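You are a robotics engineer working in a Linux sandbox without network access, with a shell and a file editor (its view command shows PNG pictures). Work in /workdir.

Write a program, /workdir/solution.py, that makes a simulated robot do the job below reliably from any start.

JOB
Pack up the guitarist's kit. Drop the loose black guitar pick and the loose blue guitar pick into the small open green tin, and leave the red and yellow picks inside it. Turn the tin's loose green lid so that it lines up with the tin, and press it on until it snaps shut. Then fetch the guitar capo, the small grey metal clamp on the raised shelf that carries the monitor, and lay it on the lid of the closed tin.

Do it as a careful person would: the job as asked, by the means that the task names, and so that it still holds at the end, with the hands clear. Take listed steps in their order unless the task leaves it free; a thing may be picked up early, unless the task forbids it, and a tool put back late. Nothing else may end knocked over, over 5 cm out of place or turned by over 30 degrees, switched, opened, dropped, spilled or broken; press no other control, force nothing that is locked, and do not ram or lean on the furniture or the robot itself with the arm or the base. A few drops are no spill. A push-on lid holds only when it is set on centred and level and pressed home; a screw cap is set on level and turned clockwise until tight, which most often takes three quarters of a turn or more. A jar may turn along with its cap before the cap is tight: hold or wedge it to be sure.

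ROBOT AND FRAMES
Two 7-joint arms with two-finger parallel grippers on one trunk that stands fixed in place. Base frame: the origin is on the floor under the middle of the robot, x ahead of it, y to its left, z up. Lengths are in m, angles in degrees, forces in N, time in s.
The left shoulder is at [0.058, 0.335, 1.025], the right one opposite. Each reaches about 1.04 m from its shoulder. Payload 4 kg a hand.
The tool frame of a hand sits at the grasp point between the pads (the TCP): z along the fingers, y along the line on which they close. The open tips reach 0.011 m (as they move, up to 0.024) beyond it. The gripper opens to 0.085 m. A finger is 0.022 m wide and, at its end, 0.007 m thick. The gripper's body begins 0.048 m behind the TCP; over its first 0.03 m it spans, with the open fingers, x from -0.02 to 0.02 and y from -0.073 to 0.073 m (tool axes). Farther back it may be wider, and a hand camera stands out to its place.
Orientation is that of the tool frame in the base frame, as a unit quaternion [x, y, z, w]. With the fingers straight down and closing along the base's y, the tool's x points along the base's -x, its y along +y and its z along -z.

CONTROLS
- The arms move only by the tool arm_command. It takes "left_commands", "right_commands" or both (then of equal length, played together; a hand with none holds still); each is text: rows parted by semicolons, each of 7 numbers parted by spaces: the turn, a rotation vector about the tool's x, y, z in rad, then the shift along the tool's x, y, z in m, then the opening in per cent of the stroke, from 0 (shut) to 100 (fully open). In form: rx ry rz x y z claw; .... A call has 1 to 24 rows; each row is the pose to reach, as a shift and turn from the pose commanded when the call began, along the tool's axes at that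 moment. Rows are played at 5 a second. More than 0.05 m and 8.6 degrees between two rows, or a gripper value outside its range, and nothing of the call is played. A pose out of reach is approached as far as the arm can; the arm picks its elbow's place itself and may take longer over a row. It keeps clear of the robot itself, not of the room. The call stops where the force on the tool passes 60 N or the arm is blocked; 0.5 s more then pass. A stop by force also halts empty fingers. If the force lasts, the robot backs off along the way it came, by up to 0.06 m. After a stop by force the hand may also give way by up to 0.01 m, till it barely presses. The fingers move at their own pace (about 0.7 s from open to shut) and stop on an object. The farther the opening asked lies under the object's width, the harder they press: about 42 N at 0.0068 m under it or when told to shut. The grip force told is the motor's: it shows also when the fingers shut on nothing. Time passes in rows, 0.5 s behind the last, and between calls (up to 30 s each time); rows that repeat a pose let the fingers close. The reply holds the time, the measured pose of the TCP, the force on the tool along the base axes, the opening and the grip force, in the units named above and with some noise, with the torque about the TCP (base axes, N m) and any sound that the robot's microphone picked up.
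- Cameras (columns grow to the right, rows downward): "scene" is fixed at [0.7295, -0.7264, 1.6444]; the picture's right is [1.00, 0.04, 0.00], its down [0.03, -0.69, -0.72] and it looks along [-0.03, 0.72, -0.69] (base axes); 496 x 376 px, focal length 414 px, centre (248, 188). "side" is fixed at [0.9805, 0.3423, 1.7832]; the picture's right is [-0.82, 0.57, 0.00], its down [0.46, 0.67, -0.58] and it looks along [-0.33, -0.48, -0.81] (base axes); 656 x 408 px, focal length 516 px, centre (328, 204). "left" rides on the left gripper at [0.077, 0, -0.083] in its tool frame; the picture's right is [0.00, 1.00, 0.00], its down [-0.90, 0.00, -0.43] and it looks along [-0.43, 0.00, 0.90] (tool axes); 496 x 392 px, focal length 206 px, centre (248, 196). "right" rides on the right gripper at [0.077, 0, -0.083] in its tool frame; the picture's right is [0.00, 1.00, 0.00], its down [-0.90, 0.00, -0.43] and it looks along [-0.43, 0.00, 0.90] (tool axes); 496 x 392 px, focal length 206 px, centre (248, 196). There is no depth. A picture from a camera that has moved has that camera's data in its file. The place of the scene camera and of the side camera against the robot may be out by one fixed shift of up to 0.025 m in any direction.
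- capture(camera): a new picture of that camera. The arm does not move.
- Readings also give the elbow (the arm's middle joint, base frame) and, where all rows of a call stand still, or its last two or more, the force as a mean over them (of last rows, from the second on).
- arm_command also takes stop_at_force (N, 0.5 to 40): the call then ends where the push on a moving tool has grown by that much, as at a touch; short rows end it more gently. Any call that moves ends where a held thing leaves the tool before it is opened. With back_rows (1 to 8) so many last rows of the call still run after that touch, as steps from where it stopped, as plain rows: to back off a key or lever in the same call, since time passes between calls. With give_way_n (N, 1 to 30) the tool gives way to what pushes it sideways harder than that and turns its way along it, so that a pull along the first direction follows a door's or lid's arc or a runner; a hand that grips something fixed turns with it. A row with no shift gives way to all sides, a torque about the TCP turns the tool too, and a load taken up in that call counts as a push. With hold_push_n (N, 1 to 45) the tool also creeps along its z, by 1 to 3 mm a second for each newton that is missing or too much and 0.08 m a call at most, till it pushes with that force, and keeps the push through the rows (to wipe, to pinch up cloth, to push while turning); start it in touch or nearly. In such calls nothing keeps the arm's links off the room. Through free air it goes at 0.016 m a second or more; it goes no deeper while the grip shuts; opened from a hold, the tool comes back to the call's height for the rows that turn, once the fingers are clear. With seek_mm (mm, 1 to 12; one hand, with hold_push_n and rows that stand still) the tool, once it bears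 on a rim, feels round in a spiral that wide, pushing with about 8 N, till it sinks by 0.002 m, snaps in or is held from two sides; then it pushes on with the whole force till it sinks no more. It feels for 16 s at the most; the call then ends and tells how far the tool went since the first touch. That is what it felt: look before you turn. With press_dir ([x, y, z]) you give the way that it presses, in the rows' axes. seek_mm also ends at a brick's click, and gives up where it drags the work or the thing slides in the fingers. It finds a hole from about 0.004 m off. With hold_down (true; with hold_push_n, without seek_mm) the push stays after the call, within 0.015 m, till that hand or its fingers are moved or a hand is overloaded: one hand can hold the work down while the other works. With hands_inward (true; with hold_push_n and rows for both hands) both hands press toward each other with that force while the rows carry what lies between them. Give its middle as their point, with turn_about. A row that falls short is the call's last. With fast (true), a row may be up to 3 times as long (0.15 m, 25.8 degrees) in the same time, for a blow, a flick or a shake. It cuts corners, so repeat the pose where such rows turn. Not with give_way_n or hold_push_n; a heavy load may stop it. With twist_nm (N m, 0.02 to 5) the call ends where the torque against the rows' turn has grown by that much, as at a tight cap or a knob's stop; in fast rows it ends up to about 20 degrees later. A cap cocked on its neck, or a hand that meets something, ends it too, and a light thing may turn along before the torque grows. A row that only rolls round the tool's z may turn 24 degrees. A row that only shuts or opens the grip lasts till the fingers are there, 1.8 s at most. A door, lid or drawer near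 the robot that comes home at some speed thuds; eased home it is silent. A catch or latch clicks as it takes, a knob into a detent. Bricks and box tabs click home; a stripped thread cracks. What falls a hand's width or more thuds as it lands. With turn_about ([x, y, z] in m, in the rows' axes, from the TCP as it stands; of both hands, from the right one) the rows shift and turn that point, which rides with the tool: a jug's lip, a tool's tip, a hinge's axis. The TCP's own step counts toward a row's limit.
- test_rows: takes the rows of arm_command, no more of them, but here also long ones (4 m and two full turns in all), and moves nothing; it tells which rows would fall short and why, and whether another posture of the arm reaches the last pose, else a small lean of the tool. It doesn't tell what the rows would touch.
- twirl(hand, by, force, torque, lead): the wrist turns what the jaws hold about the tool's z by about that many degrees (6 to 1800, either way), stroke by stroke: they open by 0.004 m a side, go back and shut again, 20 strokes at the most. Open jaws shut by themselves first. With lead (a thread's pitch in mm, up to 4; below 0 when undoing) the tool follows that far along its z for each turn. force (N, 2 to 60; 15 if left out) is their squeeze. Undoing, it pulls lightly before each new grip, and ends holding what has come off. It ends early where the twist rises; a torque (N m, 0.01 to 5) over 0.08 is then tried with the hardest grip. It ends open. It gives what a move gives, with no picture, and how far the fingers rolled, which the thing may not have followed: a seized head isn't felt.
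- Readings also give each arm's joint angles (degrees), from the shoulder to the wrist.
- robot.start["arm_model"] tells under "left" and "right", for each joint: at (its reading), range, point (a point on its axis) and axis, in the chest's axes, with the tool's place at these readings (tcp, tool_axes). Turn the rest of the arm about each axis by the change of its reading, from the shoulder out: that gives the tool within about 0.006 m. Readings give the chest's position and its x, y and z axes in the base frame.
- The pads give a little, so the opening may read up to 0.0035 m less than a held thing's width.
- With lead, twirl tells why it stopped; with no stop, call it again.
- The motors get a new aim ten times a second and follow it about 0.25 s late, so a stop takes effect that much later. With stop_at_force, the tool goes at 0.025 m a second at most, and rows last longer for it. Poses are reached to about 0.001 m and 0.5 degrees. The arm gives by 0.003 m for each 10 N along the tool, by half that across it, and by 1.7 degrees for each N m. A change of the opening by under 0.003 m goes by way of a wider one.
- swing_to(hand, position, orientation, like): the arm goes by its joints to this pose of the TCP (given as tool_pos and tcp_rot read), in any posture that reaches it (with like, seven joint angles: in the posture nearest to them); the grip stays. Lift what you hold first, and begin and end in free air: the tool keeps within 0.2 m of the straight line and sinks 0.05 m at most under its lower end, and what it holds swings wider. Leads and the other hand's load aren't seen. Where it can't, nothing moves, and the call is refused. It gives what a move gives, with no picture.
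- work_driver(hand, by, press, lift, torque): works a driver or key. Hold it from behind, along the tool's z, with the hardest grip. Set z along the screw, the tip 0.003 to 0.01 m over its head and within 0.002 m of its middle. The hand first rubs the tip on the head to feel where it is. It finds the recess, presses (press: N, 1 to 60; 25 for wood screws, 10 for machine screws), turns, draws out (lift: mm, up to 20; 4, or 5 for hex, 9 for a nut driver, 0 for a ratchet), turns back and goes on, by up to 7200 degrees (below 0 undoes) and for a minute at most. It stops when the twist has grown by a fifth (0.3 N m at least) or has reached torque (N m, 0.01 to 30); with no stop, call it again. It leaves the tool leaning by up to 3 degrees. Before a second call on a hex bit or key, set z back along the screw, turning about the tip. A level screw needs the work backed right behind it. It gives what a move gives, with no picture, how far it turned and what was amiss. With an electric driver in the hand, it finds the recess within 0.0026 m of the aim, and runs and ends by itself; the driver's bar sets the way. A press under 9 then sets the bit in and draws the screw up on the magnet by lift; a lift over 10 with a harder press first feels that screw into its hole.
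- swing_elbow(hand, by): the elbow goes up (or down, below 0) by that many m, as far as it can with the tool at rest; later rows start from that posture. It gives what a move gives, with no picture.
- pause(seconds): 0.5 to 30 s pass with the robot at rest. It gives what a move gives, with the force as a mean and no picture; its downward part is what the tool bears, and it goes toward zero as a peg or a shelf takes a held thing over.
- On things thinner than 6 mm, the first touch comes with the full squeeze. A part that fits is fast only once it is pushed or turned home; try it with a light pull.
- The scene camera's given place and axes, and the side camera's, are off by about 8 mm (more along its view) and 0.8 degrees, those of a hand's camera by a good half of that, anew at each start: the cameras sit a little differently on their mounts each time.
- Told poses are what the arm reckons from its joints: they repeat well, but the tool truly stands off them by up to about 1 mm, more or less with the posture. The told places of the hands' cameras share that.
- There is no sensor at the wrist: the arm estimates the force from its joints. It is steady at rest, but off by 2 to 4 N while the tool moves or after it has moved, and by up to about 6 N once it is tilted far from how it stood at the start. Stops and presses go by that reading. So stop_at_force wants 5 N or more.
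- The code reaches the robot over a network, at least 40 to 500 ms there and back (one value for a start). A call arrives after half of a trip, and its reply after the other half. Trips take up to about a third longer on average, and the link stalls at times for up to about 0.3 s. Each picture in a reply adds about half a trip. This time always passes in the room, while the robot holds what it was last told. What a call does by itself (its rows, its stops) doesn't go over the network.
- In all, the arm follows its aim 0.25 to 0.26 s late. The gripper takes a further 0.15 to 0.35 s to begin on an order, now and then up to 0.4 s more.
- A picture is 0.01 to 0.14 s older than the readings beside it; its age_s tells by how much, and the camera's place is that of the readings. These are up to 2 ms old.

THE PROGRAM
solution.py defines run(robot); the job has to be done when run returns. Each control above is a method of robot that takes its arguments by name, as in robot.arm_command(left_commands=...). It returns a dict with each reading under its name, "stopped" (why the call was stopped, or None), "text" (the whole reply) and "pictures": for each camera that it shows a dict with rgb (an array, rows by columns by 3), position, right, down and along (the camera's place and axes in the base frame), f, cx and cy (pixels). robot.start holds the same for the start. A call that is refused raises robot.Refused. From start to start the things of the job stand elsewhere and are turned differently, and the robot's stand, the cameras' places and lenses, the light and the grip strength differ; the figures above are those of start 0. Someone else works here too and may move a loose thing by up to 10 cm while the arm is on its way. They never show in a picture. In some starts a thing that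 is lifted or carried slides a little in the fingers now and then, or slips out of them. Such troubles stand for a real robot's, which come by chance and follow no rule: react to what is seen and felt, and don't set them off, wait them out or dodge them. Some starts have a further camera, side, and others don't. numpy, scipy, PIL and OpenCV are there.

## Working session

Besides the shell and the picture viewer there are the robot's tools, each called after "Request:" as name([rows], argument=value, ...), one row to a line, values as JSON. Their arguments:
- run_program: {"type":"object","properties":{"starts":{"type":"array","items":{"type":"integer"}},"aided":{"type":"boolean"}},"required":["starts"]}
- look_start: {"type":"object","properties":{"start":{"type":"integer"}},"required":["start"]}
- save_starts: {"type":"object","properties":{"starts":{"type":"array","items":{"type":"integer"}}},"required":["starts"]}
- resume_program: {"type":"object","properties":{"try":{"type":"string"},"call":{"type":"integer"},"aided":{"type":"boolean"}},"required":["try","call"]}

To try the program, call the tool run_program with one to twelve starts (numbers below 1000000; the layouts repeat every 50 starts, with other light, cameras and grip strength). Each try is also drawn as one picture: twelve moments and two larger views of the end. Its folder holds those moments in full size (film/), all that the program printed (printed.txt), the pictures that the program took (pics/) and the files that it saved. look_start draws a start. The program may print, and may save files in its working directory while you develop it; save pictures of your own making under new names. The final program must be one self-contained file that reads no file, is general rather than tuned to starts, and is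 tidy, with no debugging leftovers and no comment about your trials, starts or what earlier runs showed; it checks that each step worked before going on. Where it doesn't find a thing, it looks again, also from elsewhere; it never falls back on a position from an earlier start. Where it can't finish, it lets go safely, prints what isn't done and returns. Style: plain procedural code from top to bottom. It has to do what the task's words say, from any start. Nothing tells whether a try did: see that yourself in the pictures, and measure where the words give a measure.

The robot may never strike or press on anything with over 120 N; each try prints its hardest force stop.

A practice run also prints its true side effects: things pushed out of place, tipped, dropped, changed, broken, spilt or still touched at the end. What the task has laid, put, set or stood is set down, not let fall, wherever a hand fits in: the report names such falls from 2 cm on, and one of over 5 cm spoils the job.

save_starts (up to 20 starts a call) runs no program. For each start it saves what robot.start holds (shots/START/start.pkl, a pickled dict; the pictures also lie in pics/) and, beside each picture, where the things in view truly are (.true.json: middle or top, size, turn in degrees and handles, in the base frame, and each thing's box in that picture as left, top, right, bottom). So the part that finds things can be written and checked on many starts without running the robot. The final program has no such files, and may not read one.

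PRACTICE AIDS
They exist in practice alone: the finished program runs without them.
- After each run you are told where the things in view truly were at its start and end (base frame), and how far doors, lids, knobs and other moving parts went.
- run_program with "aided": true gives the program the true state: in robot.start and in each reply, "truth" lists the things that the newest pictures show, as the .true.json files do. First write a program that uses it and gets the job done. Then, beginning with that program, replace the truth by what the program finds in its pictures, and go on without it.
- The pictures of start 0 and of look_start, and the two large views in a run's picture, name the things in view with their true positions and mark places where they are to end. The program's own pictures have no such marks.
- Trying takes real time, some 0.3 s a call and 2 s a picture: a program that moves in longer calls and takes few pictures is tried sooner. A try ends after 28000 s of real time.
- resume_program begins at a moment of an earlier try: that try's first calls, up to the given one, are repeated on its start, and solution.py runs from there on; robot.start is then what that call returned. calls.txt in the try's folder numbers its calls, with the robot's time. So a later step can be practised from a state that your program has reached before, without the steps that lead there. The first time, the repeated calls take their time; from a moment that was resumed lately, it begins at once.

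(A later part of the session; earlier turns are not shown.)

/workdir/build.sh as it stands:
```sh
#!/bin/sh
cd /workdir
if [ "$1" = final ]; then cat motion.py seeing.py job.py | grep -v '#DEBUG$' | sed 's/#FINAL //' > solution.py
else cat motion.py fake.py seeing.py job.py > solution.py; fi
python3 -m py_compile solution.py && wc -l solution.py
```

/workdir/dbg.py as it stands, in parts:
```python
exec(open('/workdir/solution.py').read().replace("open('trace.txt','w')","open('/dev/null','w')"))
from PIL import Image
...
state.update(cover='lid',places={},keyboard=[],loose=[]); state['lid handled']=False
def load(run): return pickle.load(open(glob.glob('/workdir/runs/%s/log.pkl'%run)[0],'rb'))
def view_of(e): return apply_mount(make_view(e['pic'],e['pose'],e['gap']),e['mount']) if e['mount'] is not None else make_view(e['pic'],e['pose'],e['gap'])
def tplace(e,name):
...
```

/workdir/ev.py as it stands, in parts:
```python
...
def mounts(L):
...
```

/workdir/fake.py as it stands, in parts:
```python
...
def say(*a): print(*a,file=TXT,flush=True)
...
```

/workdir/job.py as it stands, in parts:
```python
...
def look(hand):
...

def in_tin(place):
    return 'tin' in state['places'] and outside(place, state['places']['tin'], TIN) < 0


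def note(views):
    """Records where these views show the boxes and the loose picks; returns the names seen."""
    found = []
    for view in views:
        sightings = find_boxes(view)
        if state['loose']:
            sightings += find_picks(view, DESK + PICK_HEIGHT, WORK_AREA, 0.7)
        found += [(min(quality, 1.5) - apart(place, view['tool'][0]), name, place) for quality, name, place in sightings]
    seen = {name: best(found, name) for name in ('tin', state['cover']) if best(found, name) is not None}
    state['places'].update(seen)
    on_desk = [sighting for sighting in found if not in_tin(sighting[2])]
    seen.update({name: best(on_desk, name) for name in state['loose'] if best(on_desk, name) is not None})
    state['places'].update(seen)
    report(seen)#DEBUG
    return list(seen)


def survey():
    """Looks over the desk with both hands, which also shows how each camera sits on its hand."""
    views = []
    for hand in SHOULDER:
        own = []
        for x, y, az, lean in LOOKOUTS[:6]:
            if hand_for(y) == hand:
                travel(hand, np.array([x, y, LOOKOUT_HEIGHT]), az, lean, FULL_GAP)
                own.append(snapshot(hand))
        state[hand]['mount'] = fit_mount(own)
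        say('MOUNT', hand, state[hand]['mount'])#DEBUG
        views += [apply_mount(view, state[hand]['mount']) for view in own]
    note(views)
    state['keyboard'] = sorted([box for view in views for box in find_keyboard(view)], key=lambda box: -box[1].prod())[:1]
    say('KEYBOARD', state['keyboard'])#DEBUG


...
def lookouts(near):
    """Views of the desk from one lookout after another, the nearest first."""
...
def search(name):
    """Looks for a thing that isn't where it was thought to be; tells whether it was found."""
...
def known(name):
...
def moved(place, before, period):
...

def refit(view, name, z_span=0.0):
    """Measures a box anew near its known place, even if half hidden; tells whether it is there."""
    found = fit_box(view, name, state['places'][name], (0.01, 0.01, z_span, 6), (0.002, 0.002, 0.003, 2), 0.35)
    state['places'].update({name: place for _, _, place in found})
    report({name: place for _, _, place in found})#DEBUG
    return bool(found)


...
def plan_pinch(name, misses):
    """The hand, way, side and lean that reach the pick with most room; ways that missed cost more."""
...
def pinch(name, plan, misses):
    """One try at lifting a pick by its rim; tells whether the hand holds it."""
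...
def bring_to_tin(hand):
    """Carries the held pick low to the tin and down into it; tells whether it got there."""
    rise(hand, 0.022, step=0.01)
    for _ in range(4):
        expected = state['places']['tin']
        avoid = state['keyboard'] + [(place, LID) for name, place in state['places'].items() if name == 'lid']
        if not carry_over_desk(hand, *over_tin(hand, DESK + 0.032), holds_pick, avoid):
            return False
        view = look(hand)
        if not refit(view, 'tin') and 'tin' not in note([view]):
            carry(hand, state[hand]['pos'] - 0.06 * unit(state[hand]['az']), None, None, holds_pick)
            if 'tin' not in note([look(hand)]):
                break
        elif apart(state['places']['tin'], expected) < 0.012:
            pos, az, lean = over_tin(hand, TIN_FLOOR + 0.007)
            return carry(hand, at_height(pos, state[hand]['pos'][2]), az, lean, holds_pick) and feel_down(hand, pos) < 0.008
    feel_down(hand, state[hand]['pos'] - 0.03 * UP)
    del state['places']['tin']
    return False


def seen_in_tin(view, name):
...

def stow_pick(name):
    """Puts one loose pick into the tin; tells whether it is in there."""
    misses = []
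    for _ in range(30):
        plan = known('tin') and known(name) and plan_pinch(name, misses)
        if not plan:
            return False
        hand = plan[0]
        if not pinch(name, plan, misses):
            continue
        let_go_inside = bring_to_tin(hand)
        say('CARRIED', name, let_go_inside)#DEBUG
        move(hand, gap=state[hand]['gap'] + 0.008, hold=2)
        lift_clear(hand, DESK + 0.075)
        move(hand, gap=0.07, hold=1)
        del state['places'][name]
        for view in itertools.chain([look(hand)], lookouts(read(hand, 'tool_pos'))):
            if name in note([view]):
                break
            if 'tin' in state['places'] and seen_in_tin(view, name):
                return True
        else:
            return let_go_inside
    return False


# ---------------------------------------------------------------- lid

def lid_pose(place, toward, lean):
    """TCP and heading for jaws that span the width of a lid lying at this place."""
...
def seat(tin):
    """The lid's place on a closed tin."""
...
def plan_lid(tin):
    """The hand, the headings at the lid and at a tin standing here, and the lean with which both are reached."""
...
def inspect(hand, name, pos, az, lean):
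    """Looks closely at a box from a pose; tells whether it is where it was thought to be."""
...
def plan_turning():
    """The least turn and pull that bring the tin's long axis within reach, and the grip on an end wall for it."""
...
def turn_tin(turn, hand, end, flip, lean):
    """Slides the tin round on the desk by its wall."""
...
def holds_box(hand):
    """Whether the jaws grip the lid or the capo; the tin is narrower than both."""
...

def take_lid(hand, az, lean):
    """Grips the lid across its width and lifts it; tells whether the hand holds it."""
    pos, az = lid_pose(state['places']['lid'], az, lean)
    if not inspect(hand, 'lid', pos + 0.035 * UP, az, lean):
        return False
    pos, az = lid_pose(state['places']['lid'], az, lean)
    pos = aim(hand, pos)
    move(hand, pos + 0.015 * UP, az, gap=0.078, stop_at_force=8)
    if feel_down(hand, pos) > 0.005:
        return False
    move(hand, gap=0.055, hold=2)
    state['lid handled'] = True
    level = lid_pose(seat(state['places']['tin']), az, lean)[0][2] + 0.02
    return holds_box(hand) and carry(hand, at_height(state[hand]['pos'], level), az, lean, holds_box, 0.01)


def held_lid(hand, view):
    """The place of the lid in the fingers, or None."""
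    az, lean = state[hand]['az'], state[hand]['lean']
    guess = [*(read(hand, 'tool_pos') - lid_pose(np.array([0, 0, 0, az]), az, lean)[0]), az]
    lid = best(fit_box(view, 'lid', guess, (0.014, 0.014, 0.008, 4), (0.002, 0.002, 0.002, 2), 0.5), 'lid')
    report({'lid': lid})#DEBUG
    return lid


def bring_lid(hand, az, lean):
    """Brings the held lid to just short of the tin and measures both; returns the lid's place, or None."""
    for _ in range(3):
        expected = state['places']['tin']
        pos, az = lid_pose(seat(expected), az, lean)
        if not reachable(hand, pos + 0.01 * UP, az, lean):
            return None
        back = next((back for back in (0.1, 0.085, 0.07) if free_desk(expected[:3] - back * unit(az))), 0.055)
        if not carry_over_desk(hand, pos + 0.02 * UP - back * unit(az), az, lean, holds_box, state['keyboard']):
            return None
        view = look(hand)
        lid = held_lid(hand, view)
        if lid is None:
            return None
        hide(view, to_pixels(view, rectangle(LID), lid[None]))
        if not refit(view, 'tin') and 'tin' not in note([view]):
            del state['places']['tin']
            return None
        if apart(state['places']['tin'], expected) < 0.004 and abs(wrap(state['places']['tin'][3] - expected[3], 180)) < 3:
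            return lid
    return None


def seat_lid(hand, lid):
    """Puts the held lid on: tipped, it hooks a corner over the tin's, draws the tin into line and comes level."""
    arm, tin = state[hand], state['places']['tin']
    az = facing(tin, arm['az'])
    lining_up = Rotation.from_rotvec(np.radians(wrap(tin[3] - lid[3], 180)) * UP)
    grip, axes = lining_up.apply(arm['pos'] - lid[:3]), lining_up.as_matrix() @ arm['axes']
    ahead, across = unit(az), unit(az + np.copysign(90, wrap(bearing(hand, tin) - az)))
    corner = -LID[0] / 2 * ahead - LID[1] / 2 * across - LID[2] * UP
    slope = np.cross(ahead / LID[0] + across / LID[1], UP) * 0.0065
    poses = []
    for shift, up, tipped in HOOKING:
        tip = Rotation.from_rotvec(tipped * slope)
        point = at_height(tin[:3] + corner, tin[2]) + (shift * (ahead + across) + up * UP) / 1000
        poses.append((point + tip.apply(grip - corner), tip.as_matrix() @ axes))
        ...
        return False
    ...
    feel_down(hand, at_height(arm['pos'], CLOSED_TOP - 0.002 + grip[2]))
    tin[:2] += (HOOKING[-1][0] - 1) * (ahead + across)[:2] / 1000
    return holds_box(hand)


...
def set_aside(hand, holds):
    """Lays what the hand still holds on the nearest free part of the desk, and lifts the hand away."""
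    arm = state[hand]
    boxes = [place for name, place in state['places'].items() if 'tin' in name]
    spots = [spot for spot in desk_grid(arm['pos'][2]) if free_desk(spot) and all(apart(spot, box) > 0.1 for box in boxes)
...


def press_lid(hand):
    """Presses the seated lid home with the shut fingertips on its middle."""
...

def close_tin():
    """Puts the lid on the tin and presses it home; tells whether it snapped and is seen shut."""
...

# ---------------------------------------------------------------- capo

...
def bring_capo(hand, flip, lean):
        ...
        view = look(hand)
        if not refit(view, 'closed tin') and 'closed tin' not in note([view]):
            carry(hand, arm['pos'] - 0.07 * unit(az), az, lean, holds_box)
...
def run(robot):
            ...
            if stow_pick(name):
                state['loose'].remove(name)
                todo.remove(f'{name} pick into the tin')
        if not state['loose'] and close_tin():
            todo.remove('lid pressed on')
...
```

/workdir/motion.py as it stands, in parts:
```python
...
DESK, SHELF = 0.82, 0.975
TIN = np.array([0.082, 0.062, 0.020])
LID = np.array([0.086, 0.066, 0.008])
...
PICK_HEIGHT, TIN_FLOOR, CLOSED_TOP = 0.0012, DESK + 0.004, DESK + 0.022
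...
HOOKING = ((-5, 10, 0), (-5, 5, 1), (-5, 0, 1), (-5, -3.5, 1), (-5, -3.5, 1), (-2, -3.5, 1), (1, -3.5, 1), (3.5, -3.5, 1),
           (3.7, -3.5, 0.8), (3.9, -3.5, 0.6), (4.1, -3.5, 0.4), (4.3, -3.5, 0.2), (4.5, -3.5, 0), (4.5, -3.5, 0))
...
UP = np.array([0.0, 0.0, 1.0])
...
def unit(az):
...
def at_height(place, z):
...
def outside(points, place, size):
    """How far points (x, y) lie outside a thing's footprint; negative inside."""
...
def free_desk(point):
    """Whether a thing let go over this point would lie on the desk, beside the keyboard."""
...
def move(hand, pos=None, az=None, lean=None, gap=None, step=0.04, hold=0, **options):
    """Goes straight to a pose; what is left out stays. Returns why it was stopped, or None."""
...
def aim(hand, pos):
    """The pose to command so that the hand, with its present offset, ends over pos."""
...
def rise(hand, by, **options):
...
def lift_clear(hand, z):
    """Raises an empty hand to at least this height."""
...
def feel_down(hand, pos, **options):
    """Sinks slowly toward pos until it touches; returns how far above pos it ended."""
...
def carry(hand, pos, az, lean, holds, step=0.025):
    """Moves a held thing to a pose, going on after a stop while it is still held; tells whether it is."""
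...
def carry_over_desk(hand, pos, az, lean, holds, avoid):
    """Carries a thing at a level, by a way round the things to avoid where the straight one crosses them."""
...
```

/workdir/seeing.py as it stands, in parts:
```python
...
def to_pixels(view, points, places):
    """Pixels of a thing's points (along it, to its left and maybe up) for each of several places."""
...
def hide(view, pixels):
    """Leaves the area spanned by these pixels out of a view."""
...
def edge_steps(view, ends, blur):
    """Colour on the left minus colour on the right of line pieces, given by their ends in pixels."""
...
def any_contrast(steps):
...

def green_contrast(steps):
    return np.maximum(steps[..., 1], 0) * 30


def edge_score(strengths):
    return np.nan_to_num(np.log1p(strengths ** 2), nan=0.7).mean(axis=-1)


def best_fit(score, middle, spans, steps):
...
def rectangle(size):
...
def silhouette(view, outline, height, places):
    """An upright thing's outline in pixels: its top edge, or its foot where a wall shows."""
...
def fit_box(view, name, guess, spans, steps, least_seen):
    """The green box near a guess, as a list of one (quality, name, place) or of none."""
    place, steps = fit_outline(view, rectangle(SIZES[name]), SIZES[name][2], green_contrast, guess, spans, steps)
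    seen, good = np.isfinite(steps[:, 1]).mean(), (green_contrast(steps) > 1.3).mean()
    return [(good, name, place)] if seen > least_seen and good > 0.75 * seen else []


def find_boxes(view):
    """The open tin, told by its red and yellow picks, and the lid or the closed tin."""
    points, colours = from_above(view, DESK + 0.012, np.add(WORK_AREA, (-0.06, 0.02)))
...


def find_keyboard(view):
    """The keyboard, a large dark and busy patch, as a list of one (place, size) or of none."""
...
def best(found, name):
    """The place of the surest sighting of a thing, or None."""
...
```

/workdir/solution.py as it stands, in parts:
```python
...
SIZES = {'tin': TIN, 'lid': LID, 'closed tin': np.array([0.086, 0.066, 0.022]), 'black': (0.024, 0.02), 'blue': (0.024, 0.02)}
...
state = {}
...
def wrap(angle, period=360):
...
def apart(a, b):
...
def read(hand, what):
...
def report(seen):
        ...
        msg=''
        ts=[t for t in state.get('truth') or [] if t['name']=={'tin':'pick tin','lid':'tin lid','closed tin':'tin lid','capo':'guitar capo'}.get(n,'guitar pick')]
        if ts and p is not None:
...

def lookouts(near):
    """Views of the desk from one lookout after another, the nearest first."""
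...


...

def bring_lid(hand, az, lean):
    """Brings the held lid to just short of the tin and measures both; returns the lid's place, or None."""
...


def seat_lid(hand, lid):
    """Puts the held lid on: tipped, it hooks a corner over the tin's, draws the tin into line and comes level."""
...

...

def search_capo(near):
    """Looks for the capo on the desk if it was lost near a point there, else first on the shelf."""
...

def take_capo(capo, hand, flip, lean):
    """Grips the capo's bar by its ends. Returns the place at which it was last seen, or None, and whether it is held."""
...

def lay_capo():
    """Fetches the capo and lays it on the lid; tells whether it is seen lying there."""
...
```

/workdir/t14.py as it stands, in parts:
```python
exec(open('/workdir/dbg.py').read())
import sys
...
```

```bash
cd /workdir; python3 - <<'E'
v=open('seeing.py').read()
v=v.replace('''def green_contrast(steps):
    return np.maximum(steps[..., 1], 0) * 30
''','''def green_contrast(steps):
    return np.maximum(steps[..., 1], 0) * 30


def box_contrast(steps):
    """Mostly green against the ground; where the metal mirrors the desk, any edge has to do."""
    return green_contrast(steps) + any_contrast(steps) / 3
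''')
v=v.replace('''SIZES[name][2], green_contrast, guess, spans, steps)
    seen, good = np.isfinite(steps[:, 1]).mean(), (green_contrast(steps) > 1.3).mean()
    return [(good, name, place)] if seen > least_seen and good > 0.75 * seen else []
''','''SIZES[name][2], box_contrast, guess, spans, steps)
    seen, good, green = np.isfinite(steps[:, 1]).mean(), (box_contrast(steps) > 1.3).mean(), (green_contrast(steps) > 1.3).mean()
    return [(good, name, place)] if seen > least_seen and good > 0.84 * seen and green > 0.55 * seen else []
''')
open('seeing.py','w').write(v)
E
cp solution.py old_solution.py; ./build.sh; cat > t15.py <<'E'
import sys
exec(open('/workdir/dbg.py').read().replace('solution.py',sys.argv[1]))
R={}; miss=[]; false=[]
for f in sorted(sum([glob.glob('runs/%s/log.pkl'%p) for p in sys.argv[2:]],[])):
    L=pickle.load(open(f,'rb')); mounts={e['hand']:e['mount'] for e in L if e['mount'] is not None}
    for i,e in enumerate(L):
        if not e['truth'] or e['tag'] in('bring_lid','seat_lid','take_capo','search_capo','lay_capo','lookouts'): continue
        e['mount']=mounts.get(e['hand'])
        if e['mount'] is None: continue
        tin,lid=tplace(e,'pick tin'),tplace(e,'tin lid')
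        closed=bool(lid) and abs(lid[0][2]-0.842)<0.0015
        state['cover']='closed tin' if closed else 'lid'
        T={}
        if lid and (closed or lid[0][2]<0.83): T[state['cover']]=lid[0]
        if tin and not closed and tin[0][2]<0.842 and not(lid and apart(lid[0],tin[0])<0.05): T['tin']=tin[0]
        v=view_of(e); found=find_boxes(v)
        for q,n,p in found:
            if n in T and apart(p,T[n])<0.012: R.setdefault((n,e['tag']),[]).append((apart(p,T[n])*1000,abs(wrap(p[3]-T[n][3],180))))
            else: false.append((f[5:16],i,n))
        for n,t in T.items():
            seen=np.isfinite(edge_steps(v,silhouette(v,rectangle(SIZES[n]),SIZES[n][2],t[None]),1.6)[0][:,1]).mean()
            if seen>0.8 and best(found,n) is None: miss.append((f[5:16],i,n,e['tag']))
for k,r in sorted(R.items()):
    r=np.array(r); print(k,len(r),'mean %.1f'%r[:,0].mean(),'top',np.sort(r[:,0])[-2:].round(1),np.sort(r[:,1])[-2:].round(1))
print('miss',len(miss),miss[:12]); print('false',len(false),false[:12])
E
python3 t15.py old_solution.py '018*' '02*' > o1.txt & python3 t15.py solution.py '018*' '02*' > o2.txt; wait; cat o1.txt o2.txt
```

```text
1146 solution.py
('closed tin', 'bring_capo') 10 mean 3.2 top [4.2 4.8] [0.9 1. ]
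('closed tin', 'inspect') 10 mean 1.1 top [1.6 3.2] [0.5 0.9]
('lid', 'bring_to_tin') 7 mean 1.7 top [2.1 2.5] [0.2 0.3]
('lid', 'inspect') 13 mean 1.0 top [1.6 2.4] [0.3 0.5]
('lid', 'pinch') 3 mean 1.9 top [1.4 2.9] [0.2 0.3]
('lid', 'stow_pick') 9 mean 1.8 top [2.1 3. ] [0.6 0.8]
('lid', 'survey') 61 mean 1.8 top [5.6 7.1] [0.6 0.6]
('tin', 'inspect') 12 mean 1.4 top [2.3 2.8] [0.5 0.6]
('tin', 'pinch') 10 mean 2.2 top [3.7 3.8] [0.8 0.9]
('tin', 'stow_pick') 28 mean 1.3 top [3.1 3.5] [1.1 1.3]
('tin', 'survey') 38 mean 2.1 top [3.8 4.4] [1.4 1.5]
miss 13 [('018_start50', 22, 'lid', 'inspect'), ('018_start50', 23, 'lid', 'inspect'), ('018_start50', 26, 'lid', 'inspect'), ('018_start50', 30, 'lid', 'inspect'), ('018_start50', 34, 'lid', 'inspect'), ('018_start50', 38, 'lid', 'inspect'), ('018_start50', 42, 'lid', 'inspect'), ('018_start50', 46, 'lid', 'inspect'), ('018_start50', 50, 'lid', 'inspect'), ('018_start50', 54, 'lid', 'inspect'), ('018_start50', 58, 'lid', 'inspect'), ('018_start52', 21, 'closed tin', 'bring_capo')]
false 0 []
('closed tin', 'bring_capo') 12 mean 3.0 top [4.1 4.8] [0.9 1. ]
('closed tin', 'inspect') 10 mean 1.0 top [1.6 3.1] [0.5 0.9]
('lid', 'bring_to_tin') 8 mean 1.6 top [2.1 2.2] [0.2 0.3]
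('lid', 'inspect') 13 mean 0.9 top [1.4 2.4] [0.3 0.3]
('lid', 'pinch') 3 mean 2.1 top [1.4 3.8] [0.2 0.2]
('lid', 'stow_pick') 8 mean 1.9 top [2.3 3. ] [0.5 0.6]
('lid', 'survey') 61 mean 1.8 top [5.6 7.2] [0.6 1.2]
('tin', 'inspect') 12 mean 1.4 top [2.3 3.1] [0.5 0.5]
('tin', 'pinch') 9 mean 2.3 top [3.5 4. ] [0.7 1. ]
('tin', 'stow_pick') 28 mean 1.6 top [3.3 3.7] [0.8 0.9]
('tin', 'survey') 37 mean 2.1 top [3.5 4.3] [1.2 1.2]
miss 12 [('018_start50', 22, 'lid', 'inspect'), ('018_start50', 23, 'lid', 'inspect'), ('018_start50', 26, 'lid', 'inspect'), ('018_start50', 30, 'lid', 'inspect'), ('018_start50', 34, 'lid', 'inspect'), ('018_start50', 38, 'lid', 'inspect'), ('018_start50', 42, 'lid', 'inspect'), ('018_start50', 46, 'lid', 'inspect'), ('018_start50', 50, 'lid', 'inspect'), ('018_start50', 54, 'lid', 'inspect'), ('018_start50', 58, 'lid', 'inspect'), ('020_start56', 8, 'lid', 'stow_pick')]
false 4 [('018_start50', 26, 'tin'), ('018_start50', 30, 'tin'), ('018_start50', 42, 'tin'), ('018_start50', 46, 'tin')]
```

```bash
cd /workdir; python3 - <<'E'
j=open('job.py').read()
j=j.replace('''    on_desk = [sighting for sighting in found if not in_tin(sighting[2])]
''','''    taken = state['keyboard'] + [(place, TIN) for name, place in state['places'].items() if name == 'tin']
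    on_desk = [sighting for sighting in found if all(outside(sighting[2], *box) > 0 for box in taken)]
''')
j=j.replace('''def in_tin(place):
    return 'tin' in state['places'] and outside(place, state['places']['tin'], TIN) < 0


''','')
j=j.replace('''    note(views)
    state['keyboard'] = sorted([box for view in views for box in find_keyboard(view)], key=lambda box: -box[1].prod())[:1]
''','''    state['keyboard'] = sorted([box for view in views for box in find_keyboard(view)], key=lambda box: -box[1].prod())[:1]
    note(views)
''')
j=j.replace('''def refit(view, name, z_span=0.0):''','''def refit(view, name):''').replace("(0.01, 0.01, z_span, 6), (0.002, 0.002, 0.003, 2)","(0.01, 0.01, 0, 6), (0.002, 0.002, 1, 2)")
j=j.replace("        if not refit(view, 'tin') and 'tin' not in note([view]):\n            carry(","        if 'tin' not in note([view]) and not refit(view, 'tin'):\n            carry(")
j=j.replace("if not refit(view, 'closed tin') and 'closed tin' not in note([view]):","if 'closed tin' not in note([view]) and not refit(view, 'closed tin'):")
old=j[j.index("def stow_pick"):j.index("# ---------------------------------------------------------------- lid")]
new='''def stow_pick(name):
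    """Puts one loose pick into the tin; tells whether it is in there."""
    misses, let_go_inside = [], False
    for _ in range(30):
        if not (known('tin') and known(name)):
            return let_go_inside
        plan = plan_pinch(name, misses)
        if plan is None:
            return False
        hand = plan[0]
        if not pinch(name, plan, misses):
            continue
        let_go_inside = bring_to_tin(hand)
        say('CARRIED', name, let_go_inside)#DEBUG
        move(hand, gap=state[hand]['gap'] + 0.008, hold=2)
        lift_clear(hand, DESK + 0.075)
        move(hand, gap=0.07, hold=1)
        for view in itertools.chain([look(hand)], lookouts(read(hand, 'tool_pos'))):
            on_desk = name in note([view])
            if (let_go_inside or not on_desk) and 'tin' in state['places'] and seen_in_tin(view, name):
                return True
            if on_desk:
                break
        else:
            return let_go_inside
    return False


'''
j=j.replace(old,new)
j=j.replace("                state['loose'].remove(name)\n","                state['loose'].remove(name)\n                state['places'].pop(name, None)\n")
old=j[j.index("def take_lid"):j.index("def held_lid")]
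new='''def take_lid(hand, az, lean):
    """Grips the lid across its width and lifts it; tells whether the hand holds it."""
    pos, az = lid_pose(state['places']['lid'], az, lean)
    pos = aim(hand, pos)
    move(hand, pos + 0.015 * UP, az, gap=0.078, stop_at_force=8)
    state['lid handled'] = True
    if feel_down(hand, pos) > 0.005:
        return False
    move(hand, gap=0.055, hold=2)
    level = lid_pose(seat(pos), az, lean)[0][2] + 0.02
    return holds_box(hand) and carry(hand, at_height(state[hand]['pos'], level), az, lean, holds_box, 0.01)


'''.replace("lid_pose(seat(pos), az, lean)[0][2] + 0.02","pos[2] + CLOSED_TOP + 0.02 - state['places']['lid'][2]")
j=j.replace(old,new)
old=j[j.index("def bring_lid"):j.index("def seat_lid")]
new='''def bring_lid(hand, tin, az, lean):
    """Brings the held lid to just short of the tin; returns the lid's place if the tin is still there, else None."""
    pos, az = lid_pose(seat(tin), az, lean)
    back = next((back for back in (0.1, 0.085, 0.07) if free_desk(tin[:3] - back * unit(az))), 0.055)
    if not carry_over_desk(hand, pos + 0.02 * UP - back * unit(az), az, lean, holds_box, state['keyboard']):
        return None
    view = look(hand)
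    lid = held_lid(hand, view)
    if lid is None:
        return None
    hide(view, to_pixels(view, rectangle(LID), lid[None]))
    seen = 'tin' in note([view]) or refit(view, 'tin')
    return lid if seen and not moved(state['places']['tin'], tin, 180) else None


'''
j=j.replace(old,new)
j=j.replace('''def seat_lid(hand, lid):''','''def seat_lid(hand, lid, tin):''').replace("    arm, tin = state[hand], state['places']['tin']\n    az = facing","    arm = state[hand]\n    az = facing")
j=j.replace("    tin[:2] += (HOOKING[-1][0] - 1) * (ahead + across)[:2] / 1000\n","    state['places']['tin'] = tin + [*(HOOKING[-1][0] - 1) * (ahead + across) / 1000, 0]\n")
old=j[j.index("def close_tin"):j.index("# ---------------------------------------------------------------- capo")]
new='''def put_lid_on(hand, lid_az, tin_az, lean):
    """One try at closing the tin. A lid that doesn't lie flat on the desk is only laid there again."""
    flat = state['places']['lid'][2] < DESK + LID[2] + 0.004
    pos, az = lid_pose(seat(state['places']['tin']), tin_az, lean)
    # Measured from the pose in which the lid will go on, the camera's errors cancel.
    if flat and not inspect(hand, 'tin', pos + 0.018 * UP, az, lean):
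        return
    tin = state['places']['tin']
    pos, az = lid_pose(state['places']['lid'], lid_az, lean)
    if not inspect(hand, 'lid', pos + 0.035 * UP, az, lean):
        return
    lid = bring_lid(hand, tin, tin_az, lean) if take_lid(hand, lid_az, lean) and flat else None
    if lid is not None and seat_lid(hand, lid, tin):
        move(hand, gap=0.078, hold=2)
        rise(hand, 0.03)
        if not state['snapped']:
            press_lid(hand)
        say('SNAP', state['snapped'])#DEBUG
    else:
        set_aside(hand, holds_box)
    if not state['snapped']:
        state['places']['lid'] = state[hand]['pos']
        search('lid')


def close_tin():
    """Puts the lid on the tin and presses it home; tells whether it snapped and is seen shut."""
    state['snapped'] = False
    for _ in range(12):
        if not (known('lid') and known('tin')):
            return False
        plan = plan_lid(state['places']['tin'])
        say('LID', plan)#DEBUG
        if plan is None:
            turning = plan_turning()
            say('NUDGE', turning)#DEBUG
            if turning is None:
                return False
            turn_tin(*turning)
            continue
        put_lid_on(*plan)
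        if state['snapped']:
            hand, _, az, lean = plan
            state.update(cover='closed tin', places={'closed tin': seat(state['places']['tin'])})
            pos, az = lid_pose(state['places']['closed tin'], az, lean)
            inspect(hand, 'closed tin', pos + 0.03 * UP, az, lean)
            return 'closed tin' in state['places']
    return False


'''
j=j.replace(old,new)
open('job.py','w').write(j)
E
./build.sh; grep -h KEYBOARD runs/0{18,20}*/trace.txt | tr -d 'a-z()[]A-Z' | awk -F, '{printf "x %.3f-%.3f y<%.3f | ", $1-$5/2,$1+$5/2,$2+$6/2}'
```

```text
1152 solution.py
x 0.697-0.811 y<-0.104 | x 0.000-0.000 y<0.000 | x 0.699-0.816 y<-0.104 | x 0.700-0.815 y<-0.158 | x 0.697-0.814 y<-0.060 | x 0.697-0.814 y<-0.107 | x 0.697-0.811 y<-0.105 | x 0.697-0.815 y<-0.062 | x 0.000-0.000 y<0.000 | x 0.000-0.000 y<0.000 | x 0.698-0.814 y<-0.156 | x 0.697-0.815 y<-0.158 | x 0.698-0.814 y<-0.108 | x 0.697-0.814 y<-0.107 | 
```

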